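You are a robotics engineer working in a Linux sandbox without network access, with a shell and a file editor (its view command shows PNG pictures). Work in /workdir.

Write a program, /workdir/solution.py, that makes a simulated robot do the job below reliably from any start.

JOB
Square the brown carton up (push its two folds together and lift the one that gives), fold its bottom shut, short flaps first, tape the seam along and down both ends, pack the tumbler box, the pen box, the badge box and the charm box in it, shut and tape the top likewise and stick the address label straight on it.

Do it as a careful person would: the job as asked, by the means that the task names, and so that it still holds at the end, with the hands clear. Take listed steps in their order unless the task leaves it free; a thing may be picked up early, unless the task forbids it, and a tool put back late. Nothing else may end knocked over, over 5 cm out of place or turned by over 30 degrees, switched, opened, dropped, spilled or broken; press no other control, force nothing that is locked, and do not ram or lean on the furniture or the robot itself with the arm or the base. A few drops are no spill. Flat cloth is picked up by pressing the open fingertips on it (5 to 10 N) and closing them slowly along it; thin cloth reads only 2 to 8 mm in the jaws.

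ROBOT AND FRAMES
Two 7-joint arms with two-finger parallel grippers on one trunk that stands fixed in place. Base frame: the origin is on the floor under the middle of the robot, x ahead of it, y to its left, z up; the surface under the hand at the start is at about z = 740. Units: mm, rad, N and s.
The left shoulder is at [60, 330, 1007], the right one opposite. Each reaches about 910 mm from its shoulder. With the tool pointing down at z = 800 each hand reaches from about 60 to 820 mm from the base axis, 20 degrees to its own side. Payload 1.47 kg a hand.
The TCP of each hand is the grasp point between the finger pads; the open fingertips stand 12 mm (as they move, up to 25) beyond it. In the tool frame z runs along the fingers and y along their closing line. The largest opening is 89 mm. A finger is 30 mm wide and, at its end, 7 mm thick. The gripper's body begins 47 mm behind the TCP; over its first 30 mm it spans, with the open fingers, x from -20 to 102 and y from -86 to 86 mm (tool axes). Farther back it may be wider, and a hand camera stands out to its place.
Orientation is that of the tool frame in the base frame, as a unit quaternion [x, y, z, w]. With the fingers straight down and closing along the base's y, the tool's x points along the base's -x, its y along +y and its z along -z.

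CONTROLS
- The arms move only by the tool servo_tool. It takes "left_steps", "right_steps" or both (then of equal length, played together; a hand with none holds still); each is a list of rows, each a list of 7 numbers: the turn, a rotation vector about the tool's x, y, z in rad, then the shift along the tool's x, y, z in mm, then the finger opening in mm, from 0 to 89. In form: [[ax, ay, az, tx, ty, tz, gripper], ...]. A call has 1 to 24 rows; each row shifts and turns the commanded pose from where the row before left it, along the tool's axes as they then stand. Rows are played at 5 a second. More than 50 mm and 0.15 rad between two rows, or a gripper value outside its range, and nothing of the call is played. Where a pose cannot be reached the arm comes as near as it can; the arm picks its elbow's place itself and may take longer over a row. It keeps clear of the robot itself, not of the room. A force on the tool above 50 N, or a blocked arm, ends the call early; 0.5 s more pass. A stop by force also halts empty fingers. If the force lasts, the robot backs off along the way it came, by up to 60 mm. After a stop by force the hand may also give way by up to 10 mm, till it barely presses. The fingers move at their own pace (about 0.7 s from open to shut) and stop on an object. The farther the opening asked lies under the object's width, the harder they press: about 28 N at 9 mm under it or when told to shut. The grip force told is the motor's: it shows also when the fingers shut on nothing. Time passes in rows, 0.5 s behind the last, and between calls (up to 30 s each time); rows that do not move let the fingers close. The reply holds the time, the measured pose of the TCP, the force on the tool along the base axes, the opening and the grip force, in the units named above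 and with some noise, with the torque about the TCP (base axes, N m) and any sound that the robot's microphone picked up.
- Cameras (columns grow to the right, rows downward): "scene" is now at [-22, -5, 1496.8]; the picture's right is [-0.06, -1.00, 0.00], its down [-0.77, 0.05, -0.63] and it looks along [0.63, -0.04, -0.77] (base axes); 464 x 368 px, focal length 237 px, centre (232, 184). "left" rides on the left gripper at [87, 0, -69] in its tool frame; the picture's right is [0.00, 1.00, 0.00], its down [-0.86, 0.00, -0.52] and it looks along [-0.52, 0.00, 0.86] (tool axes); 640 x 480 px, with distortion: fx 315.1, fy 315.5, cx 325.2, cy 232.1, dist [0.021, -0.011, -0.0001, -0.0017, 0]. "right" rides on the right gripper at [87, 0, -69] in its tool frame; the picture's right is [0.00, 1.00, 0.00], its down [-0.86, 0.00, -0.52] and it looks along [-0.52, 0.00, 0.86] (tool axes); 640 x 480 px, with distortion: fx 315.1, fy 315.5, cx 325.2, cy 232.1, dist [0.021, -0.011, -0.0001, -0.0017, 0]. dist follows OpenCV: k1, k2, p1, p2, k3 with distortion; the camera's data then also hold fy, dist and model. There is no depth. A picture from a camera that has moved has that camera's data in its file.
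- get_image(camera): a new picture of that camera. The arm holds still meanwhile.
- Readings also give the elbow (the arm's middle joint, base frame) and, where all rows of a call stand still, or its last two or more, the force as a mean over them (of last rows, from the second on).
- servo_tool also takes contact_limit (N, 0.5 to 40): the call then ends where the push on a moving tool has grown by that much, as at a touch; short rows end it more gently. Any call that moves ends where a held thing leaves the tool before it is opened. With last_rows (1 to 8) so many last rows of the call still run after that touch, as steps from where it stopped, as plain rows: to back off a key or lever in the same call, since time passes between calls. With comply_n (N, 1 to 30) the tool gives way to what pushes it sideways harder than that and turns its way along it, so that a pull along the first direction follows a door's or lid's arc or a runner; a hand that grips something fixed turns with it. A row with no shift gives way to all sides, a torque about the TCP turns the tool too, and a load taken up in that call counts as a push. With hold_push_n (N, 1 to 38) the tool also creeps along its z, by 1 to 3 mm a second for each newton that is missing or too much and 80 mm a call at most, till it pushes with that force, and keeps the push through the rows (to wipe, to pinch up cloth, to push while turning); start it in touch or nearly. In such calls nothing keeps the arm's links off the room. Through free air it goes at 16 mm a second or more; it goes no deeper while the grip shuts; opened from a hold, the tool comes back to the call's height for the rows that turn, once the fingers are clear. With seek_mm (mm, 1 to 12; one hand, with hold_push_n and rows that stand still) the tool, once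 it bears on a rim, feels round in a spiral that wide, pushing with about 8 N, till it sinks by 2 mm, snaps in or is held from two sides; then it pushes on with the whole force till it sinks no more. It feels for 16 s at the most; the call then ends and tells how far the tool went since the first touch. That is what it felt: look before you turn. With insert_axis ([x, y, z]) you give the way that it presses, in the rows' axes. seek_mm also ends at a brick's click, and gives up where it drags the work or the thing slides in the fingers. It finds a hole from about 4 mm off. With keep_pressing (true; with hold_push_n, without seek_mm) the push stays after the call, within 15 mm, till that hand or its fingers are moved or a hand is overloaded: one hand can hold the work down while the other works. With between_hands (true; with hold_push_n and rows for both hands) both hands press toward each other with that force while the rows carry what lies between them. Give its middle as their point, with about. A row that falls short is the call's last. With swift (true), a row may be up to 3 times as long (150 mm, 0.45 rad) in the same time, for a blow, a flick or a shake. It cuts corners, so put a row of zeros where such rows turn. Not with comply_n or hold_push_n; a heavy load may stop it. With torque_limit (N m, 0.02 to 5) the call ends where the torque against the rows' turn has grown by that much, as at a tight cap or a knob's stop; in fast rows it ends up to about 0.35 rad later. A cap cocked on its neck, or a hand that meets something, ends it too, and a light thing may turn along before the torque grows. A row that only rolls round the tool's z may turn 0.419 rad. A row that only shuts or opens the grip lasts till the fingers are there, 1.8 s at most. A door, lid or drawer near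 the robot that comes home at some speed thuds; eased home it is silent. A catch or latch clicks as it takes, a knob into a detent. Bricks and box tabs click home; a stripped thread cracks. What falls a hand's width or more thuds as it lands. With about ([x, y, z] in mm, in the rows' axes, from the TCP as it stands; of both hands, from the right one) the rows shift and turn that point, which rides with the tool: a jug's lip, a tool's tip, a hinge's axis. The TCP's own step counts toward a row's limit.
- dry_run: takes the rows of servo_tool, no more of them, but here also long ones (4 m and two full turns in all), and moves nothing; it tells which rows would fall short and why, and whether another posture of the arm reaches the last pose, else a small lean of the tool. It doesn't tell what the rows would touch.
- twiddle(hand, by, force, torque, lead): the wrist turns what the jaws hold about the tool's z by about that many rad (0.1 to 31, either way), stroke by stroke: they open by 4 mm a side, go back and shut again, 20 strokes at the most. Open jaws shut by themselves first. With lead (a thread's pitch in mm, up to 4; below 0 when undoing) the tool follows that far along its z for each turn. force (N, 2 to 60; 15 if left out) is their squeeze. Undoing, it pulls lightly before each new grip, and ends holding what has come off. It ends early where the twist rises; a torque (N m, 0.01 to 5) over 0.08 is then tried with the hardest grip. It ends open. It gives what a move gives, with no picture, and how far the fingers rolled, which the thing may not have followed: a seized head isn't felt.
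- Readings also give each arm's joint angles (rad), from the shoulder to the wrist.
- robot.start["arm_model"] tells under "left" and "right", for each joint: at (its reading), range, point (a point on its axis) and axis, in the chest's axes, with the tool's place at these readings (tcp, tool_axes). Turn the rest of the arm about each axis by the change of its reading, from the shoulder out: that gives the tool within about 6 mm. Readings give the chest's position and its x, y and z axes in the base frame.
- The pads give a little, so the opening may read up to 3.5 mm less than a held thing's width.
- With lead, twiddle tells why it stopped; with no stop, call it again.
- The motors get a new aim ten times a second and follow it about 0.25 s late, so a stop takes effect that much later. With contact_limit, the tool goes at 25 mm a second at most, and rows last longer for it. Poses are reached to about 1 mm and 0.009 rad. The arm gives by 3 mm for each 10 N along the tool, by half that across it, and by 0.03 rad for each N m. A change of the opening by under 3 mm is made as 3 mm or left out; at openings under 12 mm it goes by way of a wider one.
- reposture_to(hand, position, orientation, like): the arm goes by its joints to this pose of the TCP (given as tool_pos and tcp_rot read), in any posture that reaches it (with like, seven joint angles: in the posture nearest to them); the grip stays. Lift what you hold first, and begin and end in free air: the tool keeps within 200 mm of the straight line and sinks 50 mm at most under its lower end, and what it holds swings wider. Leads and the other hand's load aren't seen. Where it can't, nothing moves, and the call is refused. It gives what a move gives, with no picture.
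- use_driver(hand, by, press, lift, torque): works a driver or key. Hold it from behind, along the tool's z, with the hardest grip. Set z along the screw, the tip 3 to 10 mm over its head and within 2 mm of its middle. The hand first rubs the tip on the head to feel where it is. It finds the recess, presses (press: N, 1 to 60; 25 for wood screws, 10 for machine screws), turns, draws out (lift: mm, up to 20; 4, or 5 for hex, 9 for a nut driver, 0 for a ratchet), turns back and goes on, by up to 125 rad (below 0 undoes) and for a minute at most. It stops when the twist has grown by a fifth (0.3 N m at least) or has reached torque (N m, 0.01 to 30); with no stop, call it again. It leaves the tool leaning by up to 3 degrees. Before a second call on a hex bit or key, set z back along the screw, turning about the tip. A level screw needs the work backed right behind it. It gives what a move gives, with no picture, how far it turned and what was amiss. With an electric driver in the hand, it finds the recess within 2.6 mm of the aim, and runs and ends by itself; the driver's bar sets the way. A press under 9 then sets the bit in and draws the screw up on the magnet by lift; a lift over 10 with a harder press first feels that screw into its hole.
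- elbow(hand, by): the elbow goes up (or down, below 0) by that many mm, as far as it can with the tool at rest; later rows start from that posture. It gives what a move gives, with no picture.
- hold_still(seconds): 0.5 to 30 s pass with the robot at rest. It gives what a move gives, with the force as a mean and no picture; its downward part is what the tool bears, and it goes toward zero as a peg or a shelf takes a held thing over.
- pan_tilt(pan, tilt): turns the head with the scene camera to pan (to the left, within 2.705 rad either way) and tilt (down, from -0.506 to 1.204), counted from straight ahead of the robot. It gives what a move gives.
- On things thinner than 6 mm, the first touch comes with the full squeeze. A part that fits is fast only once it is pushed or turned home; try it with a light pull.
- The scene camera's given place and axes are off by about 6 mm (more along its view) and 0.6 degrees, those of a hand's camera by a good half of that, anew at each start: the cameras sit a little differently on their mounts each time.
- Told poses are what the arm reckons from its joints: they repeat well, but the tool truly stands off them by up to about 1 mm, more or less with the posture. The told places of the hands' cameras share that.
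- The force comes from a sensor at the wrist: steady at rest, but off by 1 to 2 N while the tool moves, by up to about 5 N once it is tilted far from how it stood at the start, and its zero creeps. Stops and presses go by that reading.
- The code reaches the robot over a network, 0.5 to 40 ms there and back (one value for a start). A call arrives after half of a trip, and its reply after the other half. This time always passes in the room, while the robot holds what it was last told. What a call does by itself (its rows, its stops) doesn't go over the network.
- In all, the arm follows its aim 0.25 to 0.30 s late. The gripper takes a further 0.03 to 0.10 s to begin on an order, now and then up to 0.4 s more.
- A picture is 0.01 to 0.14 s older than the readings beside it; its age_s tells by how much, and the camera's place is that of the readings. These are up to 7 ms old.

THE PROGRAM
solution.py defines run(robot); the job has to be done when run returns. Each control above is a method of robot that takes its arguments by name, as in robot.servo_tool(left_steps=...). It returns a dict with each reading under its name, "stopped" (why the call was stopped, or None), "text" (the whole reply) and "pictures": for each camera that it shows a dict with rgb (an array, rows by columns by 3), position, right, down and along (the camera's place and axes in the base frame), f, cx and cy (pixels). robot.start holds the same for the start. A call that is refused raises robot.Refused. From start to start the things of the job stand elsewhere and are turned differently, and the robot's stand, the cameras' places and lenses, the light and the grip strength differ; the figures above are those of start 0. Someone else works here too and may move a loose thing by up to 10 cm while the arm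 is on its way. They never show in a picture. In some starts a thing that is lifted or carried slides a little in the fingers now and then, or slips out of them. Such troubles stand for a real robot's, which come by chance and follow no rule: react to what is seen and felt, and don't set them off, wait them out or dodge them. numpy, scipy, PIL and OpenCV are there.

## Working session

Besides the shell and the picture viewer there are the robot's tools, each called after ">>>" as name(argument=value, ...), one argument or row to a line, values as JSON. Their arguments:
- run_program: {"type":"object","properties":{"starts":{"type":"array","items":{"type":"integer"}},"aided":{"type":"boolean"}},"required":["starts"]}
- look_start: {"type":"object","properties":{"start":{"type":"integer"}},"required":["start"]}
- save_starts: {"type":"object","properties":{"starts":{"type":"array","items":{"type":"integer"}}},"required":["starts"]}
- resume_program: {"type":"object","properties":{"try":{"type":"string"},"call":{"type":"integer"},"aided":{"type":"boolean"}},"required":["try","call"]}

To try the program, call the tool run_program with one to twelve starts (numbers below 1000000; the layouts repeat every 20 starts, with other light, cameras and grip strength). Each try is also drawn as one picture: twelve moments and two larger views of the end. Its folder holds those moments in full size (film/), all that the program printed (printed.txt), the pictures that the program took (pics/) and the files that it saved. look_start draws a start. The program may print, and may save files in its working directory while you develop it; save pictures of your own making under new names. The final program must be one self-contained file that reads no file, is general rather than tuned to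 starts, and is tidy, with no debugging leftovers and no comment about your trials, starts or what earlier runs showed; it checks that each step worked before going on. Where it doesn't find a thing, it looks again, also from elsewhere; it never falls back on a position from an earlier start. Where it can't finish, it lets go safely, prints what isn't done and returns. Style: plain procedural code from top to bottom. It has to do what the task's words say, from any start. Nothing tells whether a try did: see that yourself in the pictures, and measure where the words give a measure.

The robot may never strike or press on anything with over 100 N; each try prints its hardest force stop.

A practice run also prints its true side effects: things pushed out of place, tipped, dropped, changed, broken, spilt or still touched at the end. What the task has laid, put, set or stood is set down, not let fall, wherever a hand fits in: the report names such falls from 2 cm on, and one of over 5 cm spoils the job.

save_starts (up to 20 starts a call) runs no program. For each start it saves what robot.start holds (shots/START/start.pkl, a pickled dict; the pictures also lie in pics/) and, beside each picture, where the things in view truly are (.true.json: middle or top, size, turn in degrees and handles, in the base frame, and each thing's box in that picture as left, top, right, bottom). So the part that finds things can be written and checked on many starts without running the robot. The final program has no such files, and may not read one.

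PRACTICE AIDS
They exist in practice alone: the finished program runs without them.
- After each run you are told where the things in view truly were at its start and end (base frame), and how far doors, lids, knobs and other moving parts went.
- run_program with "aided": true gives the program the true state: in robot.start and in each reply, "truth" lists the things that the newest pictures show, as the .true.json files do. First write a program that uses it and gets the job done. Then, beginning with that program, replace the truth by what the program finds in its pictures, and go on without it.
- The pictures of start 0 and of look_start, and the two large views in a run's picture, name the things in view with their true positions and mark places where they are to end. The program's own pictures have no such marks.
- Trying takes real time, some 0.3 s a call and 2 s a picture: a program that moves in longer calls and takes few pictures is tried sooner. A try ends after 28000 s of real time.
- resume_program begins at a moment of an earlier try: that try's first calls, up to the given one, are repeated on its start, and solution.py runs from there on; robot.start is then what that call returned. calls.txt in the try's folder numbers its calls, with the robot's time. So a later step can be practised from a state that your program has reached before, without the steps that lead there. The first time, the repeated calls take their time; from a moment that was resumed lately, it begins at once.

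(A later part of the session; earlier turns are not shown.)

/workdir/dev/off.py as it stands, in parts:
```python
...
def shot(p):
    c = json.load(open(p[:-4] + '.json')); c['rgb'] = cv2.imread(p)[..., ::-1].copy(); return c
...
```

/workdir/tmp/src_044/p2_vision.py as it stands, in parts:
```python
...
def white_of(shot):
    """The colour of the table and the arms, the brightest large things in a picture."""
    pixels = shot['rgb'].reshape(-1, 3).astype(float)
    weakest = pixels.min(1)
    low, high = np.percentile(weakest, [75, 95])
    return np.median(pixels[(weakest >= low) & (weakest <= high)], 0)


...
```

```bash
cd /workdir/src; cat p5_carton.py
```

```text
# ---------------------------------------------------------------- squaring the carton up

STAND_TURN, WORK_TURN = 92, 120
INVERTED, UPRIGHT = TABLE + 188.5, TABLE + 105.5       # the shut upper face, standing on the top flaps and on the bottom


def fixed_things():
    return others('carton', *BOXES)


def erecting_pose(carton, hand, angle, squeeze, sink=0):
    """The left fingertips push the fold that stays down; the right ones lift the other fold, then pull its corner over."""
    along = heading(carton['turn'])
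    lean = np.clip(angle - 25, 0, 48) if hand == 'left' else np.clip((angle - 20) * 0.6, 0, 38)
    axes = frame(-Z * cos(lean) - along * sin(lean), heading(carton['turn'] - 90))
    inward = -SIDE[hand] * (along * cos(lean) - Z * sin(lean))
    fold = 208 - 170 * (1 - cos(min(angle, 90)))
    if hand == 'left':
        height = 2.4 + 14 * sin(lean)
        bulge = (3.5 - max(0, height - 3.5) * cos(angle)) / sin(angle) if angle > 25 else 0
        return carton['at'] + (fold - squeeze + bulge) * along + height * Z - 7 * inward - 25 * axes[:, 2], axes, 0
    corner = (fold - 240 - 170 * cos(angle) - 3.5 * sin(angle) + squeeze) * along + (5 + 170 * sin(angle) - sink) * Z
    return carton['at'] + corner - 12 * inward - 15.5 * axes[:, 2], axes, 0


def erecting_path(carton, hand):
    path = [erecting_pose(carton, hand, angle, 0) for angle in (2, 30, 60, 90) + (110, 130) * (hand == 'right')]
    first = erecting_pose(carton, hand, 2, -10)
    return [shifted(first, 50 * Z), first] + path


def squeeze_pose(hand, place, turn, roll, pitch, half):
    """The open fingertips bear on an end wall, half from the place; roll is about the line between the hands."""
    outward = SIDE[hand] * heading(turn)
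    up = spin(heading(turn), roll) @ Z
    axes = frame(-outward * cos(pitch) - up * sin(pitch), up)
    return place + half * outward - 22.5 * axes[:, 2] + 12 * np.sign(pitch) * (up - axes[:, 0]), axes, 45


def air_place():
    return point(state['work place'] + [-35, 10, 0], TABLE + 215)


def standing_stages(place, turn):
    """A quarter turn that stands the lying tube on its top flaps; it is gripped 29.5 mm off its middle."""
    goal = point(state['work place'] + 29.5 * heading(STAND_TURN - 90) - 20 * X, TABLE + 136)
    return ([(point(place, TABLE + height), turn, -40, 25) for height in (118, 190)]
            + [(air_place(), STAND_TURN, roll, 25) for roll in (-40, -10, 20, 50)]
            + [(goal + height * Z, STAND_TURN, 50, 25) for height in (60, 0)])


def swivelling_stages(place, turn):
    """Turns the standing carton to the heading in which both arms can work on it."""
    return [(point(at, TABLE + height), toward, 0, 35) for at, height, toward in (
        (place, 136, turn), (place, 166, turn), (state['work place'], 166, WORK_TURN), (state['work place'], 136, WORK_TURN))]


def flipping_stages(place, turn):
    """A half turn from the top flaps onto the taped bottom."""
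    goal = point(state['work place'], TABLE + 73)
    return ([(point(place, TABLE + height), turn, 180, -35) for height in (116, 166)]
            + [(air_place(), 100, roll, np.interp(roll, [0, 40, 140, 180], [35, 20, -20, -35])) for roll in range(180, -1, -10)]
            + [(goal + height * Z, WORK_TURN, 0, 35) for height in (80, 0)])


def room_at_work_place():
    """Points that the carton and the hands take up low over the table at the work place."""
    place = state['work place']
    flip = flipping_stages(place, WORK_TURN)
    ends = [flip[0], flip[-1], standing_stages(place, WORK_TURN)[-1]]
    hands = swept([squeeze_pose(hand, *stage, half) for hand in HANDS for stage in ends for half in (115, 150)])
    return np.vstack([hands, points_of(block(place, WORK_TURN, (LENGTH + 20, WIDTH + 20, 187))),
                      points_of(block(place - 20 * X, STAND_TURN, (LENGTH + 20, WIDTH + 20, 187))),
                      points_of(block(air_place(), 100, (LENGTH, 160, 30))) + 35 * Z])


def choose_work_place():
    costs = {}
    for x in range(470, 571, 10):
        for y in range(-260, -149, 10):
            state['work place'] = point((x, y), TABLE)
            room = gaps(room_at_work_place(), fixed_things()).min()
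            too_far = stretch('right', squeeze_pose('right', point((x, y), INVERTED + 50), WORK_TURN, 0, 42, 150)) - 690
            costs[x, y] = np.hypot(x - 505, y + 230) + 10 * max(0, 25 - room, too_far, state['table'][0] + 125 - x)
    state['work place'] = point(min(costs, key=costs.get), TABLE)


def tube_of(carton):
    return carton['at'] - 85 * heading(carton['turn'])


def room_for_erecting(carton):
    grips = [squeeze_pose(hand, *standing_stages(tube_of(carton), carton['turn'])[0], half) for hand in HANDS for half in (115, 150)]
    return swept(filled_in(erecting_path(carton, 'left')) + filled_in(erecting_path(carton, 'right')) + grips)


def can_erect(carton, margin):
    stages = standing_stages(tube_of(carton), carton['turn'])
    return (gaps(room_for_erecting(carton), fixed_things()).min() > 3
            and all(on_table(erecting_pose(carton, hand, 2, 0)[0], 20) and reachable(hand, erecting_path(carton, hand), margin)
                    and reachable(hand, [squeeze_pose(hand, *stage, 115) for stage in stages], margin) for hand in HANDS))


def dragging_paths(way):
    """For each hand, the poses of fingertips that press on the flat carton all the way, as far apart as can be."""
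    choices = {hand: [] for hand in HANDS}
    for hand in HANDS:
        for local in [np.array([a, b, 8]) for a in range(-180, 181, 60) for b in range(-110, 111, 55)]:
            places = [stage['at'] + spin(Z, stage['turn']) @ local for stage in way]
            side = unit(point(np.mean(places, axis=0) - shoulder(hand), 0))
            path = [tips_on(place, Z, frame(-Z + 0.45 * side, side), 0) for place in places]
            if (all(on_table(place, 25) and 320 < stretch(hand, pose) < 670 for place, pose in zip(places, path))
                    and clearance(path, fixed_things()) > 15):
                choices[hand].append(path)
    pairs = [(min(a[0][1] - b[0][1] for a, b in zip(left, right)), left, right) for left in choices['left'] for right in choices['right']]
    pairs = [pair for pair in pairs if pair[0] > 150]
    best = max(pairs, key=lambda pair: np.linalg.norm(pair[1][0][0] - pair[2][0][0]), default=None)
    return best and dict(zip(HANDS, best[1:]))


def plan_drag(carton):
    """The shortest slide and turn to a place where the carton can be squared up, else a part of that turn."""
    near = state['table'][0]
    turns = sorted({carton['turn'] + np.clip(wrap(turn - carton['turn']), -70, 70) for turn in range(70, 121, 10)})
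    goals = [block((x, y), turn, FLAT) for x in np.arange(near + 130, near + 280, 20) for y in range(-360, -139, 20) for turn in turns]
    goals.sort(key=lambda goal: np.linalg.norm(goal['at'] - carton['at']) + 2 * abs(goal['turn'] - carton['turn']))
    room = min(15, gaps(points_of(carton), fixed_things()).min() - 1)
    for margin, goal in itertools.product((0.15, 0.1), goals):
        way = [block(carton['at'] + share * (goal['at'] - carton['at']), carton['turn'] + share * (goal['turn'] - carton['turn']), FLAT)
               for share in np.linspace(0, 1, 9)]
        if gaps(np.vstack([points_of(stage) for stage in way]), fixed_things()).min() < room:
            continue
        paths = dragging_paths(way)
        if paths and (abs(goal['turn'] - 95) > 30 or all(can_erect(dict(goal, turn=goal['turn'] + more), margin) for more in (8, -8, 0))):
            return way, paths
    raise RuntimeError('the flat carton cannot be brought within reach of both hands')


def line_up_carton():
    """Clears the room for the work, and drags the flat carton round if it lies badly for the two hands."""
    for drags in range(6):
        carton = things['carton']
        if can_erect(carton, 0.08 if drags else 0.15):
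            clear_work_room(np.vstack([room_at_work_place(), room_for_erecting(carton), points_of(carton)]))
            return
        way, paths = plan_drag(carton)
        clear_work_room(np.vstack([room_at_work_place(), room_for_erecting(way[-1]), *map(points_of, way)]))
        for hand in HANDS:
            insist(travel(hand, shifted(paths[hand][0], 30 * Z), *paths[hand]))
        for hand in HANDS:
            bear_down(hand, paths[hand][0], 13)
        move({hand: [shifted(pose, aim(hand)[0] - paths[hand][0][0]) for pose in paths[hand]] for hand in HANDS}, step=10)
        for hand in HANDS:
            back_off(hand, shifted(aim(hand), 100 * Z))
        find_flat_carton()
    raise RuntimeError('the flat carton could not be lined up')


def lying_form(angle):
    """The tube on its long wall, with its short walls raised by that angle."""
    shift = -170 * cos(angle) * X
    bottom = cuboid((LENGTH, 272, 0)) - shift / 2
    return (LENGTH + abs(shift[0]), 272, WIDTH), [(np.vstack([bottom, bottom + shift + WIDTH * sin(angle) * Z]), 1)]


def raise_fold(carton):
    """Pushes the two folds together and lifts the right one; False if it did not come up."""
    def pose_of(hand, *stage):
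        return erecting_pose(carton, hand, *stage)
    for hand in HANDS:
        insist(travel(hand, *erecting_path(carton, hand)))
    stopped = (both(pose_of, (2, -10), contact_limit=10)
               or both(pose_of, (2, 8), (2.5, 16), (3.5, 16), (5, 15), (7, 13), (10, 10), (14, 7), (20, 5), step=4))
    if not stopped and force('right') @ heading(carton['turn']) < -2.5:
        return not both(pose_of, *[(angle, 4 if angle < 70 else 3) for angle in range(30, 91, 10)], step=12)
    for hand in HANDS:
        back_off(hand, shifted(aim(hand), 20 * SIDE[hand] * heading(carton['turn'])), shifted(aim(hand), 120 * Z))
    return False


def square_up():
    for _ in range(4):
        line_up_carton()
        carton = things['carton']
        find_flat_carton()
        if np.linalg.norm(things['carton']['at'] - carton['at']) < 15:
            carton = things['carton']
            if raise_fold(carton):
                break
            find_flat_carton()
    else:
        raise RuntimeError('the carton did not open')
    along = heading(carton['turn'])
    things['carton'] = block(tube_of(carton), carton['turn'], (LENGTH, 272, WIDTH))
    go('right', erecting_pose(carton, 'right', 90, 3, 3))
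    back_off('left', shifted(aim('left'), 10 * along + 25 * Z), shifted(aim('left'), 110 * along + 200 * Z))
    go('right', *[erecting_pose(carton, 'right', angle, 1, 3) for angle in (100, 110, 120, 129)], step=10)
    wait(15)       # the creases take a set while they are bent past square
    go('right', *[erecting_pose(carton, 'right', angle, -2, -2) for angle in range(120, 69, -10)], step=12)
    back_off('right', shifted(aim('right'), 60 * Z - 50 * along))
    angles = (90, 80, 100, 68, 50, 10)
    state['carton forms'] = [lying_form(angle) for angle in angles]
    find('carton')
    things['carton']['turn'] = 90 + wrap(things['carton']['turn'] - 90, 180)
    if angles[things['carton']['form']] < 60:
        raise RuntimeError('the carton did not stay square')


def persist(step, *arguments):
    """Runs a step on the carton. If it fails with the carton standing, looks at it anew and runs the step again."""
    for attempts_left in (2, 1, 0):
        try:
            return step(*arguments)
        except RuntimeError as trouble:
            if not attempts_left or state.get('carton held'):
                raise
            print('A step is tried again: %s.' % trouble)
        for hand in HANDS:
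            back_off(hand, shifted(aim(hand), 100 * Z))
        find_carton()


def turn_carton(stages_from, form):
    """Squeezes the carton between both hands, carries it through the stages and sets it down."""
    def pose_of(hand, stage, half=115, height=0):
        return shifted(squeeze_pose(hand, *stage, half), height * Z)
    stages = stages_from(things['carton']['at'], things['carton']['turn'])
    bring_both(pose_of, (stages[0], 150, 15), *[(stage,) for stage in stages], (stages[-1], 150, 15))
    stopped = both(pose_of, (stages[0], 140)) or both(pose_of, (stages[0],), step=4)
    if stopped or min(SIDE[hand] * force(hand) @ heading(stages[0][1]) for hand in HANDS) < 7:
        release_carton()
        raise RuntimeError('the hands found no hold on the carton')
    state['carton held'] = True
    insist(both(pose_of, *[(stage,) for stage in stages[1:-1]], (stages[-1], 115, 18), step=20, twist=5))
    both(pose_of, (stages[-1], 115, -4), step=2, contact_limit=4)
    release_carton()
    state['carton forms'] = [form]
    things['carton'] = block(*stages[-1][:2], form[0])


def release_carton():
    line = unit(point(aim('left')[0] - aim('right')[0], 0))
    for distance, step in ((14, 3), (22, 20)):
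        move({hand: [shifted(aim(hand), distance * SIDE[hand] * line)] for hand in HANDS}, step=step)
    state['carton held'] = False


def find_carton():
    view = find('carton')
    things['carton']['turn'] = WORK_TURN + wrap(things['carton']['turn'] - WORK_TURN, 180)
    return view


def open_form(height, filling):
    """The carton with its upper flaps standing; what shows inside it, up to the height filling, does not count."""
    return (LENGTH, WIDTH, height), [(cuboid((LENGTH - 6, WIDTH - 6, height)), 1), (cuboid((LENGTH - 7, WIDTH - 7, filling)), 0)]


def stand_carton():
    persist(turn_carton, standing_stages, open_form(271, 0))
    things['carton']['at'] = state['work place'] - 20 * X
    persist(turn_carton, swivelling_stages, open_form(271, 0))
    find_carton()
    true_up_camera()


def flip_carton():
    persist(turn_carton, flipping_stages, open_form(188, 60))
    find_carton()


# ---------------------------------------------------------------- folding the flaps

def pitched(outward, pitch):
    """Tool axes for a hand that comes from outward, pointing down by pitch, with its camera up."""
    return frame(-outward * cos(pitch) - Z * sin(pitch), Z * cos(pitch) - outward * sin(pitch))


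def fold_short_flaps(top):
    """Both hands bend the short flaps past level and hold them there, so that they stay low."""
    def pose_of(hand, angle, gap=0):
        outward = SIDE[hand] * heading(things['carton']['turn'])
        along, normal = Z * cos(angle) - outward * sin(angle), outward * cos(angle) + Z * sin(angle)
        place = in_carton(121.7 * SIDE[hand], 0, top - 5.5) + 55 * along + (1.75 + gap) * normal
        return tips_on(place, normal, pitched(outward, np.interp(angle, [0, 90, 135], [42, 50, 62])), 50)
    bring_both(pose_of, (0, 25), (0,), (45,), (90,), (110,), (50,), (40, 100))
    stopped = both(pose_of, (0, 5)) or both(pose_of, *[(angle,) for angle in range(10, 91, 10)], step=12)
    down = not stopped and all(force(hand)[2] < 14 for hand in HANDS)
    if down:
        both(pose_of, (100,), (110,), step=5, contact_limit=8)
        wait(12)
    both(pose_of, *[(angle, 3) for angle in range(100, 49, -10)], step=12)
    both(pose_of, (40, 100))
    if not down:
        raise RuntimeError('the short flaps would not go down')


def edge_pose(hand, top, angle, lift=0):
    """The fingertips bear on the free edge of a long flap: the left ones on the near flap, the right ones on the far one."""
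    along, across = heading(things['carton']['turn']), heading(things['carton']['turn'] - 90)
    place, lean = (100, -0.65) if hand == 'left' else (-40, 0.2)
    depth = np.interp(angle, [0, 3, 8, 20, 30, 45, 60, 90], [2.5, 5, 7, 7, 5, 3.2, 2.5, 2])
    edge = in_carton(place, -SIDE[hand] * (86.7 - 85 * sin(angle) + 1.75 * cos(angle)), top - 1.8 + 85 * cos(angle) + 1.75 * sin(angle))
    return tips_on(edge + (lift - depth) * Z, Z, frame(-Z + lean * along, across), 0)


def fold_long_flaps(top):
    """While the right hand keeps the short flaps down, the left folds the near flap; then the right folds the far one."""
    angles = (0, 3, 8, 14, 20, 30, 45, 60, 75, 90)
    paths = {hand: [edge_pose(hand, top, 0, 15)] + [edge_pose(hand, top, angle) for angle in angles] for hand in HANDS}
    keep_down = [(in_carton(0, 35, top + height), frame(-Z, heading(things['carton']['turn'] - 90)), 89) for height in (125, 50, 1.5)]
    insist(travel('right', *keep_down, keep_down[0], *paths['right']))
    insist(travel('left', *paths['left']))
    insist(go('right', keep_down[1]) or go('right', keep_down[2], step=8))
    for hand in HANDS:
        insist(go(hand, *paths[hand], step=6))
        if force(hand)[2] > 15:
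            raise RuntimeError('a long flap would not go down')
        if hand == 'left':
            back_off('right', opened(keep_down[0], 40), edge_pose('right', top, 0, 25))
        wait(5)
        back_off(hand, *[edge_pose(hand, top, angle, 6) for angle in (80, 65, 50, 40)], edge_pose(hand, top, 40, 70))


def folded_form(top):
    """The carton with its long flaps sprung half open again."""
    height = top - TABLE
    flaps = [np.vstack([cuboid((240, 0, 0), (0, 87 * side), height), cuboid((240, 0, 0), (0, 20 * side), height + 52)])
             for side in (-1, 1)]
    return (LENGTH, WIDTH, height + 60), [(part, 1) for part in [cuboid((LENGTH, WIDTH, height - 2))] + flaps]


def fold_flaps(top):
    persist(fold_short_flaps, top)
    persist(fold_long_flaps, top)
    state['carton forms'] = [folded_form(top)]
    find_carton()
```

```bash
cd /workdir/src; cat p6_tape.py p7_label.py p8_run.py d0_debug.py
```

```text
# ---------------------------------------------------------------- taping

GUN_TILT = 43       # of the fingers from the normal of the gun's side; the handle then rests against the palm
GRIPPING_POSTURE = np.array([-0.6, -0.3, 0.1, 2.4, 0.9, 0.7, 1.7])
TAPING_POSTURE = np.array([1.6, -1.6, -1.45, 1.5, -0.5, 1.2, -0.25])       # the elbow out to the right
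ROLLER = 11         # its radius
PUSH = 10           # on the roller


def gun_pose(roller, ahead, up):
    """The hand on the gun's handle, from the roller's place, the way that the gun points, and the side of its roll."""
    side = np.cross(ahead, up)
    return roller - 187 * ahead + 33.5 * up + side, frame(ahead * sin(GUN_TILT) - side * cos(GUN_TILT), -ahead), 0


def resting_gun_pose(gun):
    ahead, up = heading(gun['turn']), heading(gun['turn'] + 90)
    return gun_pose(gun['at'] + 141.5 * ahead - 50.5 * up + 31.5 * Z, ahead, up)


def carrying_pose():
    """The gun still on its side, high up to the right of the carton."""
    return gun_pose(np.array([640, -600, 1020]), X, Y)


def taping_pose(along, height, angle):
    """The roller at a place over the seam, with the gun at an angle to the seam."""
    seam = heading(things['carton']['turn'])
    return gun_pose(in_carton(along, 0, height), -seam * cos(angle) - Z * sin(angle), Z * cos(angle) - seam * sin(angle))


def hovering_pose(top, angle):
    """The gun well above the right end of the carton, turned about the grip."""
    return taping_pose(-170 - 190 * cos(angle + 10), top + 260 - 190 * sin(angle + 10), angle)


def taping_stages(top):
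    """The roller's way up the right end, along the seam and down the left end: place, height, gun angle, face's slope.

    The gun points into each face, since a push across it would pry the jaws open.
    """
    end = LENGTH / 2 + ROLLER
    return ([(-end, top - depth, 143, 180) for depth in (48, 34, 20, 8)]
            + [(along, top + ROLLER, np.interp(along, [-120, 0, 120], [108, 88, 50]), 90) for along in np.linspace(-114, 114, 11)]
            + [(end, top - depth, 12, 0) for depth in (6, 20, 34, 48)])


def approach_path(top):
    along, height, angle, _ = taping_stages(top)[0]
    return [hovering_pose(top, angle), taping_pose(along - 30, top + 30, angle), taping_pose(along - 30, height, angle)]


def leaving_path(top, along, height, angle):
    """Off the face that the roller is on, and up."""
    away = np.sign(along) * (height < top)
    return [taping_pose(along + 18 * away, height + 15 * (not away), angle), taping_pose(along + 25 * away, top + 90, angle)]


def stroke_path(top):
    stages = [stage[:3] for stage in taping_stages(top)]
    return approach_path(top) + [taping_pose(*stage) for stage in stages] + leaving_path(top, *stages[-1])


def has_gun():
    """A twist can wedge the handle, so that the jaws stand wider than it is."""
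    return 18 < reading('right', 'width') < 45 and reading('right', 'finger_force') > 8


def take_gun():
    """Grips the gun by its handle, coming down behind the roll, and lifts it."""
    for _ in range(4):
        find('gun')
        rest = opened(resting_gun_pose(things['gun']), 56)
        ready = shifted(over(rest, 20), 125 * Z)
        swing_like('right', carrying_pose(), GRIPPING_POSTURE)
        insist(travel('right', ready, rest, raised('right', rest, 1000), carrying_pose()))
        found = spot(picture('right'), 'gun')
        if not found or np.linalg.norm(found['at'] - things['gun']['at']) > 20:
            continue
        if not (go('right', shifted(ready, -85 * Z), step=25) or go('right', over(rest, 20), rest, contact_limit=8)):
            set_jaws('right', 0)
            state.setdefault('gun home', things['gun'])
            if holds('right', 23) and not go('right', shifted(aim('right'), 50 * Z), step=8) and holds('right', 23):
                body = np.vstack([points_of(part) for part in parts_of('gun', things.pop('gun'))])
                state['load']['right'] = (body - rest[0]) @ rest[1]
                return
        set_jaws('right', 56)
        back_off('right', over(aim('right'), 20), ready)
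    raise RuntimeError('the tape gun could not be picked up')


def lay_gun_down():
    """Lays the gun where it was taken from, if it is still in the hand."""
    rest = resting_gun_pose(state['gun home'])
    if has_gun():
        swing_like('right', carrying_pose(), GRIPPING_POSTURE)
        above = [raised('right', rest, 1000), shifted(rest, 60 * Z)]
        stopped = travel('right', *above, rest) or go('right', above[1], step=30)
        insist(has_gun() and stopped)
    if has_gun():
        lower('right', rest)
    release('right', 56)
    things['gun'] = state['gun home']
    back_off('right', over(aim('right'), 20), raised('right', over(aim('right'), 20), 950))


def keep_gun_at_home():
    """Looks whether the gun lies where it belongs, and brings it there if it slipped from the hand."""
    for _ in range(3):
        find('gun')
        gun, home = things['gun'], state['gun home']
        if np.linalg.norm(gun['at'] - home['at']) < 25 and abs(wrap(gun['turn'] - home['turn'])) < 15:
            return state.pop('gun home')
        take_gun()
        lay_gun_down()
    raise RuntimeError('the tape gun could not be put back')


def holding_pose(top):
    return tips_on(in_carton(75, 66, top), Z, pitched(heading(things['carton']['turn'] - 40), 35), 0)


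def bridge_flaps(top):
    """The left fingertips press both long flaps shut, one on each side of the seam."""
    seam = heading(things['carton']['turn'])
    path = [tips_on(in_carton(70, 0, top + height), Z, pitched(seam, pitch), 76)
            for height, pitch in ((85, 60), (0, 60), (-5, 48), (-8, 35))]
    make_way('left', *path)
    insist(travel('left', *path, holding_pose(top), shifted(holding_pose(top), 120 * Z)))
    set_elbow('left', 1300)
    insist(go('left', *path[1:], step=7, twist=4))
    if bear_down('left', shifted(path[-1], 8 * Z), 23) > 7:
        raise RuntimeError('the flaps do not lie flat')


def hold_beside_seam(top):
    """The left fingertips leave the seam to the gun and hold the carton down by its far flap."""
    pose = holding_pose(top)
    back_off('left', shifted(aim('left'), 35 * Z))
    insist(go('left', opened(shifted(pose, 35 * Z), 76), shifted(pose, 25 * Z)))
    bear_down('left', pose, 22)


def push_on(normal):
    return (force('right') - state['tare']) @ normal


def roll(stages, extra):
    """Rolls along one face with an even push. Gives the depth, beyond the arm's give, that this took."""
    seam = heading(things['carton']['turn'])
    for along, height, angle, slope in stages:
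        normal = seam * cos(slope) + Z * sin(slope)
        give = 0.7 + 1.1 * sin(angle + 10 - slope) ** 2       # mm per N
        state['roller at'] = along, height, angle
        for _ in range(5):
            insist(go('right', shifted(taping_pose(along, height, angle), -(PUSH * give + extra) * normal), step=6, twist=3))
            missing = PUSH - push_on(normal)
            if reading('right', 'width') > 23.5:
                missing = min(missing, 0)
            extra = np.clip(extra + 0.7 * missing * give, -10, 20)
            if missing < 1.5:
                break
    return extra


def round_corner(along, height, angle):
    """Carries the last push on toward an edge, so that the roller goes over it by itself."""
    pressed = aim('right')[0] - taping_pose(*state['roller at'])[0]
    state['roller at'] = along, height, angle
    insist(go('right', shifted(taping_pose(along, height, angle), pressed), step=4, twist=3))


def poise_gun(top):
    """Brings the gun over the right end, in the posture in which the arm can make the whole stroke."""
    hover = approach_path(top)[0]
    entry = shifted(hover, np.array([0, -120, 0]))
    insist(go('right', raised('right', aim('right'), 1000), carrying_pose(), step=30))
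    if not swing_like('right', entry, TAPING_POSTURE):
        insist(change_posture('right', [entry, *stroke_path(top)], []))
    insist(go('right', entry, hover))
    set_elbow('right', 1075)
    wait(0.5)
    state['tare'] = force('right')      # the gun's weight, and the sensor's zero at this tilt


def run_tape(top):
    """The roller comes clear of each edge before it is pushed onto the next face; pushed into an edge it would jam."""
    stages = taping_stages(top)
    insist(go('right', *approach_path(top), step=25))
    roll(stages[:4], -8)
    for height in range(2, 30, 5):
        round_corner(stages[0][0], top + height, 135)
        if height > ROLLER and push_on(-heading(things['carton']['turn'])) < 2:
            break
    insist(go('right', taping_pose(stages[4][0], top + max(height, ROLLER + 4), stages[4][2]), step=6, twist=3))
    extra = roll(stages[4:10], -2)
    hold_beside_seam(top)
    roll(stages[10:-4], extra)
    round_corner(LENGTH / 2 + 6, top + ROLLER, 32)
    along, height, angle, _ = stages[-4]
    insist(go('right', taping_pose(along + 8, top + 3, 22), taping_pose(along + 8, height, angle), step=4, twist=3))
    roll(stages[-4:], -2)


def lift_gun(top):
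    """Draws the gun off the carton, which cuts the tape, and takes it back level, under the left arm."""
    if 'roller at' in state:
        along, height, angle = state.pop('roller at')
        if back_off('right', *leaving_path(top, along, height, angle)):
            go('right', shifted(aim('right'), 120 * Z))
        go('right', taping_pose(min(along, -60), top + 90, angle), hovering_pose(top, 60))


def tape_share(view, places):
    """The share of these places in line with the seam at which the tape stands out from the card beside it."""
    across = heading(things['carton']['turn'] - 90)
    points = np.array([[place + offset * across for offset in (-12, -6, 6, 12, -56, -46, 46, 56)] for place in places])
    saturation, value = (np.median(sample(view, view[key], points).reshape(-1, 2, 4), axis=2) for key in ('saturation', 'value'))
    return np.mean((saturation[:, 0] > saturation[:, 1] + 0.08) | (value[:, 0] > 1.12 * value[:, 1]))


def is_taped(top):
    """Looks at the seam and at both ends."""
    size = (LENGTH, WIDTH, top - TABLE)
    state['carton forms'] = [(size, [(cuboid(size), 1), (cuboid((LENGTH - 20, 56, 0), foot=size[2]), 0)])]
    if tape_share(find_carton(), [in_carton(along, 0, top) for along in range(-110, 111, 10)]) < 0.7:
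        things['carton']['size'][2] += 60
        return False
    for hand, aside in (('right', 85), ('left', -40)):
        tail = [in_carton(SIDE[hand] * LENGTH / 2, 0, top - depth) for depth in range(12, 41, 4)]
        if tape_share(look(hand, tail[-1], 260, 45, aside), tail) < 0.7:
            return False
    return True


def tape_seam(top):
    for _ in range(3):
        persist(bridge_flaps, top)
        things['carton']['size'][2] = top - TABLE
        take_gun()
        try:
            poise_gun(top)
            run_tape(top)
        except RuntimeError as trouble:
            print('A stroke of tape was broken off: %s.' % trouble)
        lift_gun(top)
        lay_gun_down()
        back_off('left', shifted(aim('left'), 100 * Z))
        keep_gun_at_home()
        if is_taped(top):
            return
    raise RuntimeError('the tape does not run along the seam and down both ends')


# ---------------------------------------------------------------- the label

def pinch_pose(tips, pointing, pitch, camera_side, opening):
    """The jaws one above the other, with the fingers pointing that way and down by pitch."""
    axes = frame(heading(pointing) * cos(pitch) - Z * sin(pitch), heading(pointing + 90 * camera_side))
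    return tips - 25 * axes[:, 2], axes, opening


def laying_pose(camera_side, height, pitch, back=0, opening=0):
    return pinch_pose(in_carton(42 + back, 41, UPRIGHT + height), things['carton']['turn'] - 180, pitch, camera_side, opening)


def take_label():
    """Pinches the end of the label that stands out over its block; gives the side on which the camera then is."""
    for _ in range(4):
        find('label block')
        stand = things['label block']
        pointing = wrap(stand['turn'], 180)
        end = stand['at'] + 90 * Z - 42 * heading(pointing)
        paths = {side: [pinch_pose(end - back * heading(pointing), pointing, 0, side, 24) for back in (50, 0)] for side in (-1, 1)}
        sides = [side for side in paths if clearance(paths[side], others('label block')) > 10 and reachable('left', paths[side])]
        if not sides:
            break
        ready, pinch = paths[sides[0]]
        insist(travel('left', ready, pinch))
        if go('left', pinch, step=10, contact_limit=6):
            back_off('left', ready)
            continue
        set_jaws('left', 0)
        go('left', opened(shifted(pinch, 50 * Z), 0), step=5)
        state['load']['left'] = np.array([[x, y, 125] for x in (-38, 38) for y in (-50, 50)])
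        return sides[0]
    raise RuntimeError('the label could not be taken')


def label_on_carton():
    """Where the label lies on the carton, seen from above, or None."""
    view = look('right', in_carton(0, 0, UPRIGHT), 280)
    found = match(view, 'label', [[(cuboid((*LABEL, 0), foot=UPRIGHT - TABLE), 1)]], in_carton(0, 41, TABLE), [things['carton']['turn']])
    return found if found['seen'] > 0.3 and gaps(found['at'][None] + Z, [things['carton']])[0] < 0 else None


def lay_label(side):
    """Lowers the label till its free end lies on the carton, and draws the jaws off its other end."""
    make_way('left', laying_pose(side, 100, 38))
    insist(travel('left', laying_pose(side, 100, 38), laying_pose(side, 16, 38), laying_pose(side, 16, 42, 50)))
    insist(go('left', laying_pose(side, 16, 38), step=8))
    go('left', laying_pose(side, 17, 42, 0, 10))
    go('left', laying_pose(side, 17, 42, 50, 10), step=5)
    state['load']['left'] = ()
    back_off('left', shifted(aim('left'), 80 * Z))


def rub_label(label):
    """Presses it on all over, from its middle outward."""
    lengthwise = heading(things['carton']['turn'] + wrap(label['turn'] - things['carton']['turn'], 180))
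    poses = [tips_on(point(label['at'] + along * lengthwise, UPRIGHT), Z, pitched(lengthwise, 65), opening)
             for opening in (14, 50) for along in (0, -24, -48, 24, 48)]
    make_way('left', *poses)
    insist(travel('left', shifted(poses[0], 15 * Z), *poses))
    for pose in poses:
        insist(go('left', shifted(pose, 15 * Z)))
        bear_down('left', shifted(pose, -3 * Z), 9)
        back_off('left', shifted(pose, 15 * Z))
    back_off('left', shifted(aim('left'), 80 * Z))


def stick_label():
    for _ in range(3):
        lay_label(take_label())
        label = label_on_carton()
        if label:
            rub_label(label)
            label = label_on_carton()
            if not label or abs(wrap(label['turn'] - things['carton']['turn'], 90)) > 6:
                raise RuntimeError('the label does not lie straight on the carton')
            return
    raise RuntimeError('the label did not stay on the carton')


# ---------------------------------------------------------------- the job

def let_go():
    """Sets down whatever is still held and takes both hands away."""
    if state.get('carton held'):
        move({hand: [shifted(aim(hand), (TABLE + 60 - aim(hand)[0][2]) * Z)] for hand in HANDS}, contact_limit=5)
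        release_carton()
    if 'gun home' in state and len(state['load']['right']):
        lay_gun_down()
    for hand in HANDS:
        if len(state['load'][hand]):
            lower(hand, shifted(aim(hand), (TABLE + 50 - aim(hand)[0][2]) * Z))
            release(hand, reading(hand, 'width') + 12)
        back_off(hand, raised(hand, aim(hand), 1020))
        park(hand)


def run(robot):
    begin(robot)
    steps = [('finding the things', survey), ('choosing a place to work', choose_work_place),
             ('squaring the carton up', square_up), ('standing it on its top flaps', stand_carton),
             ('folding the bottom', fold_flaps, INVERTED), ('taping the bottom', tape_seam, INVERTED),
             ('turning the carton over', flip_carton), ('packing the boxes', pack_boxes),
             ('folding the top', fold_flaps, UPRIGHT), ('taping the top', tape_seam, UPRIGHT),
             ('sticking the label on', stick_label)]
    try:
        while steps:
            steps[0][1](*steps[0][2:])
            steps.pop(0)
        print('The carton is packed, taped and labelled.')
    except Exception as trouble:
        print('Stopped: %s. Not done: %s.' % (trouble, ', '.join(step[0] for step in steps)))
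    try:
        let_go()
    except Exception as trouble:
        print('The hands could not be parked: %s.' % trouble)


# ---------------------------------------------------------------- development only
import json, time, sys, traceback
np.set_printoptions(precision=1, suppress=True, linewidth=200)
LOG = open('log.txt', 'w')
TRUE = {}
def log(*a):
    print('%.0f' % state['readings'].get('clock', 0), *a, file=LOG, flush=True)
def save(camera, name):
    c = state['robot'].get_image(camera=camera)['pictures'][camera]
    cv2.imwrite(name + '.png', c['rgb'][..., ::-1])
    json.dump({k: (v.tolist() if hasattr(v, 'tolist') else v) for k, v in c.items() if k != 'rgb'}, open(name + '.json', 'w'))
_move, _change_posture, _spot, _picture = move, change_posture, spot, picture
def caller():
    f = sys._getframe(2); names = []
    while f and len(names) < 2:
        if f.f_code.co_name not in ('go', 'move', '<lambda>', 'both', 'wrapped', '<listcomp>'): names.append(f.f_code.co_name)
        f = f.f_back
    return '<'.join(names)
def move(paths, *a, **k):
    r = _move(paths, *a, **k)
    log(caller(), *['%s %s F%s w%.1f' % (h[0], measured(h)[0].round().astype(int), force(h), reading(h, 'width')) + (' g%.0f' % reading(h, 'finger_force') if 'gun home' in state and h == 'right' else '') for h in paths], state['sounds'][-1].strip().split('\n')[0][:40], ('STOP ' + r[:110]) if r else '')
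    if r and 'short' in r: log('   joints', [reading(h, 'joint angles').round(2).tolist() for h in paths], [p[-1][0] for p in paths.values()], state['readings']['text'].split('head pan')[-1][20:250].strip())
    return r
def change_posture(hand, path, tried):
    q = reading(hand, 'joint angles'); r = _change_posture(hand, path, tried); log('POSTURE', hand, q, reading(hand, 'joint angles'), r or ''); return r
COUNT = [0]
def picture(camera):
    robot = state['robot']
    class Spy:
        def get_image(self, camera):
            r = robot.get_image(camera=camera); c = r['pictures'][camera]; COUNT[0] += 1; name = 'v%02d' % COUNT[0]
            cv2.imwrite(name + '.png', c['rgb'][..., ::-1])
            json.dump(dict({k: (v.tolist() if hasattr(v, 'tolist') else v) for k, v in c.items() if k != 'rgb'}, camera=camera, white=state['white'][camera].tolist()), open(name + '.json', 'w'))
            TRUE.clear(); TRUE.update({t['name'].replace('brown carton ', ''): t for t in r.get('truth', [])})
            return r
    state['robot'] = Spy()
    try: return _picture(camera)
    finally: state['robot'] = robot
def spot(view, name):
    f = _spot(view, name); t = TRUE.get({'gun': 'blue tape gun'}.get(name, name)); s = ''
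    if t and 'centre' in t: s = 'true %s %s' % (t['centre'], t['yaw'])
    if name == 'carton' and 'left wall' in TRUE and 'right wall' in TRUE and 'brown carton' in TRUE:
        s = 'true %s %s ' % ((np.array(TRUE['left wall']['centre']) + TRUE['right wall']['centre']) / 2, TRUE['brown carton']['yaw'] + 180) + ' '.join('%s=%.0f' % (''.join(w[0] if w != 'back' else 'k' for w in n.split()), t['now']) for n, t in sorted(TRUE.items()) if 'now' in t)
    log('SPOT v%02d' % COUNT[0], name, f and '%s %.1f form %d %s' % (f['at'][:2], f['turn'], f['form'], 'clear' if f['clear'] else 'UNCLEAR'), s)
    return f
def traced(f):
    def wrapped(*a, **k):
        log('==', f.__name__, *[x for x in a if isinstance(x, (str, int, float, tuple)) and len(str(x)) < 40])
        try: r = f(*a, **k)
        except Exception as e: log('RAISED', f.__name__, repr(e)[:200], '' if isinstance(e, RuntimeError) else traceback.format_exc()); raise
        if isinstance(r, (bool, np.bool_, float)): log('   ->', f.__name__, r if isinstance(r, (bool, np.bool_)) else round(r, 1))
        if f.__name__ in KEEP: dump(f.__name__)
        return r
    return wrapped
KEEP = ('survey', 'choose_work_place', 'square_up', 'stand_carton', 'fold_flaps', 'tape_seam', 'flip_carton', 'pack_boxes', 'pack', 'stick_label')
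def dump(name):
    wait(0.5)
    d = {k: v for k, v in state.items() if k not in ('robot', 'readings', 'sounds', 'work room', 'fixtures')}
    import pickle; pickle.dump((d, things, state['fixtures']), open('at%04.0f_%s.pkl' % (state['readings']['clock'], name), 'wb'))
for n in KEEP + ('plan_drag', 'raise_fold', 'turn_carton', 'true_up_camera', 'fold_short_flaps', 'fold_long_flaps', 'bridge_flaps', 'take_gun', 'run_tape', 'poise_gun', 'lay_gun_down', 'keep_gun_at_home', 'hold_beside_seam', 'roll', 'lift_gun', 'move_aside', 'carry', 'seize', 'lower', 'bear_down', 'inside', 'tape_share', 'is_taped', 'lay_label', 'rub_label', 'push_to_near_wall', 'take_label', 'let_go'):
    globals()[n] = traced(globals()[n])

def restore(robot, data):
    import pickle, base64
    d, t, f = pickle.loads(base64.b64decode(data))
    state.update(d); state.update(robot=robot, readings=dict(robot.start), sounds=[], fixtures=f); things.update(t)
    state['work room'] = np.zeros((1, 3))
_match = match
def match(view, name, *a):
    f = _match(view, name, *a)
    if name == 'label': log('LABEL v%02d' % COUNT[0], f, TRUE.get('address label'))
    return f
_set_elbow = set_elbow
def set_elbow(hand, height):
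    e = reading(hand, 'elbow'); _set_elbow(hand, height); log('ELBOW', hand, e, reading(hand, 'elbow'), reading(hand, 'joint angles').round(2).tolist())
_swing_like = swing_like
def swing_like(hand, pose, posture):
    q = reading(hand, 'joint angles'); r = _swing_like(hand, pose, posture); log('SWING', hand, q, reading(hand, 'joint angles'), r); return r

def snap(tag, *cameras):
    for camera in cameras:
        r = state['robot'].get_image(camera=camera); cv2.imwrite('s%04.0f_%s_%s.png' % (state['readings']['clock'], tag, camera), r['pictures'][camera]['rgb'][..., ::-1])
        for t in r.get('truth', []):
            if 'label' in t['name']: log('TRUTH', tag, {k: v for k, v in t.items() if k not in ('box',)})
def snapped(f, *cameras):
    def wrapped(*a, **k):
        r = f(*a, **k); snap('label', *cameras); return r
    return wrapped
for n in ('take_label', 'lay_label'):
    globals()[n] = snapped(globals()[n], 'left', 'scene')
_can_follow = can_follow
def can_follow(hand, path):
    e = ease(hand, reading(hand, 'joint angles')[None], [aim(hand), *path])[0]
    t = state['robot'].dry_run(**{hand + '_steps': rows_of([aim(hand), *path])[:24]})['text']; ok = e > 0.03 and 'fall short' not in t
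    if not ok: log('CANNOT', hand, 'ease %.2f' % e, reading(hand, 'joint angles').round(2).tolist(), len(path), t[:220].replace('\n', ' | '))
    return ok
```

```bash
cd /workdir; ls; ls dev; ls -d tries/* 2>/dev/null | tail -20; ls shots | tr '\n' ' '; cat dev/g4.py; cat dev/mont.py
```

```text
__pycache__
dev
pics
runs
shots
solution.py
src
start0
tmp
all.sh
b1.py
b2.py
base0.py
chk.sh
cs.py
e1.py
e10.py
e11.py
e12.py
e13.py
e14.py
e15.py
e16.py
e17.py
e18.py
e19.py
e2.py
e20.py
e21.py
e22.py
e23.py
e24.py
e3.py
e4.py
e5.py
e6.py
e7.py
e8.py
e9.py
fake.py
g1.py
g2.py
g3.py
g4.py
g5.py
geo.py
h1.py
h10.py
h2.py
h3.py
h4.py
h5.py
h6.py
h7.py
h8.py
h9.py
k1.py
k2.py
k3.py
k4.py
k5.py
k6.py
k7.py
k8.py
k9.py
kin.py
kin2.py
lay.py
lib.py
maps.py
mont.py
off.py
r1.py
r2.py
r3.py
r4.py
r5.py
r6.py
t.py
v1.py
v2.py
v3.py
w1.py
w2.py
w3.py
w4.py
w5.py
world.py
0 1 10 11 12 13 14 15 16 17 18 19 2 3 4 5 6 7 8 9 exec(open('off.py').read())
def vw(p):
    c=shot(p); state['white'][c['camera']]=np.array(c['white']); hand_from_camera(p,c['camera']) if c['camera'] in HANDS else 0; return view_of(p,c['camera'])
load(int(sys.argv[1])); ims=[]
for p in sys.argv[2:]:
    v=vw('../runs/%s.png'%p); name='label block'
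    sizes, shapes = zip(*forms_of(name))
    for pl in blobs(v,name,46)[:6]:
        m=match(v,name,shapes,pl,range(0,180,45)); m['seen']>0.1 and print(p,pl,m['at'],'%.1f seen %.2f sum %.0f'%(m['turn'],m['seen'],m['sum']),m['whole'])
    f=spot(v,name); print(p,'white',state['white'])
    e=evidence_of(v,name); ims.append(np.hstack([overlay(v,shapes[0],f['at'] if f else np.array([700,25,740.]),f['turn'] if f else 0),cv2.cvtColor((127+127*e).astype(np.uint8),cv2.COLOR_GRAY2BGR)]))
cv2.imwrite('../tmp/m.png',cv2.resize(np.vstack(ims),None,fx=0.7,fy=0.7))
import sys,cv2,numpy as np,os
# usage: mont.py out cols scale flip files...
out,cols,sc,flip=sys.argv[1],int(sys.argv[2]),float(sys.argv[3]),int(sys.argv[4])
ims=[]
for f in sys.argv[5:]:
    a=cv2.imread(f)
    if flip and a.shape[1]==640: a=a[::-1,::-1].copy()
    a=cv2.resize(a,(int(640*sc),int(480*sc)),interpolation=cv2.INTER_CUBIC if sc>1 else cv2.INTER_AREA)
    cv2.putText(a,os.path.basename(f)[:-4],(4,16),0,0.5,(0,255,255),1)
    ims.append(a)
while len(ims)%cols: ims.append(np.zeros_like(ims[0]))
cv2.imwrite(out,np.vstack([np.hstack(ims[i:i+cols]) for i in range(0,len(ims),cols)]))
```

```bash
cd /workdir; ls runs | tr '\n' ' '; echo; ls runs/045_start37 runs/045_start37/pics | head -80; cat dev/off.py
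```

```text
002_start1 003_start0 004_start0 005_start0 006_start0 007_start0 008_start0 009_start0 010_start0 011_start0 012_start0 013_start0 014_start0 015_start0 016_start0 017_start0 018_start0 019_start0 020_start0 021_start0 022_start0 022_start20 022_start40 022_start60 023_start0 024_start0 025_start0 026_start0 027_start0 028_start0 029_start0 030_start0 031_start0 031_start12 031_start18 031_start2 031_start3 031_start6 032_start0 032_start3 032_start7 033_start3 034_start3 035_start3 036_start3 037_start3 038_start1 038_start12 038_start14 038_start4 038_start5 038_start9 039_start3 040_start3 041_start2 041_start3 042_start2 042_start8 043_start2 044_start10 044_start11 045_start26 045_start27 045_start33 045_start35 045_start36 045_start37 045_start38 045_start39 
runs/045_start37:
calls.txt
film
film.png
log.txt
pics
printed.txt
solution.py
v01.json
v01.png
v02.json
v02.png
v03.json
v03.png
v04.json
v04.png
v05.json
v05.png
v06.json
v06.png
v07.json
v07.png
v08.json
v08.png
v09.json
v09.png
v10.json
v10.png
v11.json
v11.png
v12.json
v12.png
v13.json
v13.png
v14.json
v14.png
v15.json
v15.png
v16.json
v16.png
v17.json
v17.png
v18.json
v18.png
v19.json
v19.png
v20.json
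v20.png
v21.json
v21.png
v22.json
v22.png
v23.json
v23.png
v24.json
v24.png
v25.json
v25.png

runs/045_start37/pics:
000_left.json
000_left.png
000_right.json
000_right.png
000_scene.json
000_scene.png
005_scene.json
005_scene.png
008_right.json
008_right.png
010_right.json
010_right.png
013_left.json
013_left.png
014_scene.json
014_scene.png
016_left.json
016_left.png
018_left.json
018_left.png
import json, glob, sys, time, pickle, os
for f in sorted(glob.glob('/workdir/src/p[1-8]_*.py')): exec(open(f).read())
np.set_printoptions(precision=1, suppress=True, linewidth=200)
def shot(p):
    c = json.load(open(p[:-4] + '.json')); c['rgb'] = cv2.imread(p)[..., ::-1].copy(); return c
class Fake:
    def get_image(self, camera): return {'pictures': {camera: self.s}}
def load(s):
    r = Fake(); r.start = pickle.load(open(f'/workdir/shots/{s % 20}/start.pkl', 'rb')); begin(r)
    v = view_of(f'/workdir/shots/{s % 20}/pics/000_scene.png', 'scene'); state['table'] = find_table(v); state['carton forms'] = [solid(FLAT)]; return v
def view_of(p, cam):
    state['robot'].s = shot(p); return picture(cam)
def hand_from_camera(p, hand):
    c = shot(p); C = np.column_stack([[0, 1, 0], [-0.8554, 0, -0.518], [-0.518, 0, 0.8554]])
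    R = np.column_stack([c['right'], c['down'], c['along']]) @ C.T
    state['readings'][hand + '_tool_pos'] = c['position'] - R @ CAMERA_AT; state['readings'][hand + '_tcp_rot'] = Rotation.from_matrix(R).as_quat()
    state['readings'][HANDS[hand == 'left'] + '_tool_pos'] = [330, -520 * SIDE[hand] - 60, 1020]
def truth(s):
    return {t['name']: t for f in glob.glob('/workdir/shots/%d/pics/*.true.json' % s) for t in json.load(open(f))['things']}
def overlay(v, shape, at, turn, im=None):
    if im is None: im = np.clip(cv2.cvtColor(cv2.merge([v['hue'], v['saturation'], v['value']]), cv2.COLOR_HSV2BGR) * 200, 0, 255).astype(np.uint8)
    m = silhouette(v, shape, at, turn); im[cv2.morphologyEx(m, cv2.MORPH_GRADIENT, np.ones((2, 2))) > 0] = (0, 0, 255); return im
```

```bash
cd /workdir; python3 dev/mont.py tmp/m.png 3 0.6 0 runs/045_start37/pics/000_left.png runs/045_start37/pics/000_right.png runs/045_start37/pics/000_scene.png runs/045_start37/v04.png runs/045_start37/v07.png runs/045_start37/v12.png; cat > dev/g6.py <<'E'
exec(open('off.py').read())
import collections
for d in sorted(glob.glob('../runs/04[4-5]_*')+glob.glob('../runs/038_*')):
    per=collections.defaultdict(list)
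    for cam in ('left','right','scene'):
        per[cam].append(white_of(shot(d+'/pics/000_%s.png'%cam)))
    for p in sorted(glob.glob(d+'/v[0-9]*.png')):
        c=shot(p)
        if 'camera' in c: per[c['camera']].append(white_of(c))
    print(d)
    for cam in per: print('  ',cam,' '.join('%d,%d,%d'%tuple(w) for w in per[cam][:12]))
E
cd dev; python3 g6.py
```

```text
../runs/038_start1
   left 189,203,184 216,209,201 213,207,199 188,182,175 189,183,176 220,213,205 194,188,181 194,188,181 196,190,183
   right 176,168,162 187,179,173 188,180,174 189,180,171 199,191,183 192,184,177 205,197,191 207,198,192 191,181,174 185,176,168 168,159,151 181,173,165
   scene 191,180,174 182,172,166 198,189,183
../runs/038_start12
   left 192,188,177 168,165,154 198,195,182 188,182,173 187,182,168 181,176,163 175,170,157 170,168,157 176,171,162 167,164,153 178,175,163
   right 199,186,170 176,167,154 193,182,170 199,189,176 210,198,184 203,192,178 176,166,155 181,170,155 178,168,156 182,172,159 173,164,153 176,167,155
   scene 204,195,178 184,176,161 192,183,168
../runs/038_start14
   left 153,152,139 173,161,156 185,173,167 157,147,142 190,178,172 156,145,140 191,179,173 157,147,142 167,157,152 178,168,163 171,159,155 191,179,173
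   right 198,191,183 197,190,182 208,201,193 198,192,185 211,204,197 196,189,183 169,163,158 178,170,163 195,188,179 196,189,183 177,171,165 184,177,171
   scene 220,204,192 208,190,180 217,201,190
../runs/038_start4
   left 192,192,181 206,205,194 176,175,166
   right 178,177,167 183,182,173 176,176,168 192,191,183 174,172,165 169,169,160 167,165,157 170,168,160 167,166,159 172,172,163 169,169,161 146,144,137
   scene 208,202,189 196,192,180
../runs/038_start5
   left 211,192,180 223,205,190 244,224,208 234,215,199 240,220,205 224,205,191 220,203,188 194,177,165 207,187,174 183,166,155 210,189,176
   right 179,169,160 189,179,171 178,169,161 200,190,182 204,192,182 185,174,163 183,172,162 192,182,174 176,166,158
   scene 210,199,185 209,197,183 209,198,183
../runs/038_start9
   left 197,184,168 179,168,154 193,181,167
   right 200,196,185 179,177,168 182,179,170
   scene 215,209,205 183,177,169
../runs/044_start10
   left 191,190,182 167,166,159 186,185,177 165,164,158 187,187,179 175,173,164 171,170,163 188,187,179 189,188,180 202,201,193 197,196,188 181,180,172
   right 196,192,181 188,183,174 173,169,161 192,188,180 175,172,164 190,185,177 192,186,173 185,180,170 174,170,162 183,179,170 167,161,153 176,172,163
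   scene 228,212,196 219,203,187
../runs/044_start11
   left 191,179,167 204,192,178 206,194,181 220,207,193 181,173,160 209,197,183 207,194,181 215,202,188 197,185,172 212,200,186
   right 171,170,162 168,168,162 177,177,171 176,176,170 182,181,175 166,165,159 157,156,150 157,156,150 161,159,153 158,158,152 148,146,141 155,154,149
   scene 233,199,175 218,185,162
../runs/045_start26
   left 186,181,170 185,180,168 200,194,182 196,188,176 199,194,181
   right 210,197,180 221,207,191 213,200,184 229,215,198 203,190,174 212,198,184 220,205,185 209,194,178
   scene 192,190,181 190,188,177
../runs/045_start27
   left 181,181,170 214,214,200 200,200,187 186,186,175 178,178,168
   right 163,172,164 159,168,161 150,158,152 157,165,158 144,151,146 156,163,157 160,167,157 153,161,154
   scene 185,178,166 176,169,157
../runs/045_start33
   left 199,187,174 218,205,190 208,195,182 205,193,180 205,193,180 210,198,185
   right 216,212,200 187,183,176 194,190,184 199,194,184 185,183,176 175,172,165 194,191,183 178,175,168
   scene 211,215,213 176,177,172
../runs/045_start35
   left 189,177,152 197,184,157 213,200,172
   right 183,177,161 174,169,155 183,177,164 183,177,163 179,168,158 175,169,155 180,172,154 179,173,158
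   scene 203,193,173 192,183,164
../runs/045_start36
   left 191,190,188 182,181,180 179,178,177 180,179,178 196,195,193
   right 199,191,186 184,176,173 184,177,174 196,188,186 201,194,190 194,186,183 198,189,184 177,169,166
   scene 198,188,176 194,185,172
../runs/045_start37
   left 149,153,140 202,193,183 204,196,186 192,184,175 194,185,176 194,187,181 196,188,178 183,175,165 176,169,162 181,174,168 183,176,169 202,194,186
   right 184,183,177 197,197,193 187,188,184 214,213,206 207,208,203 198,197,190 208,207,199 190,191,188 191,190,183
   scene 180,190,187 177,187,183 185,196,193
../runs/045_start38
   left 171,164,153 190,182,169 182,175,162 190,182,169 152,141,134 187,179,168
   right 166,151,136 155,141,127 172,157,142 166,151,137 171,156,141 153,140,127 152,139,126 169,154,138 154,140,125
   scene 176,169,154 169,161,148
../runs/045_start39
   left 176,175,170 178,176,172 185,183,178
   right 208,198,188 205,196,186 204,194,185 213,203,193 189,178,168 201,190,182 206,194,182 187,178,170
   scene 198,201,202 197,200,199
```

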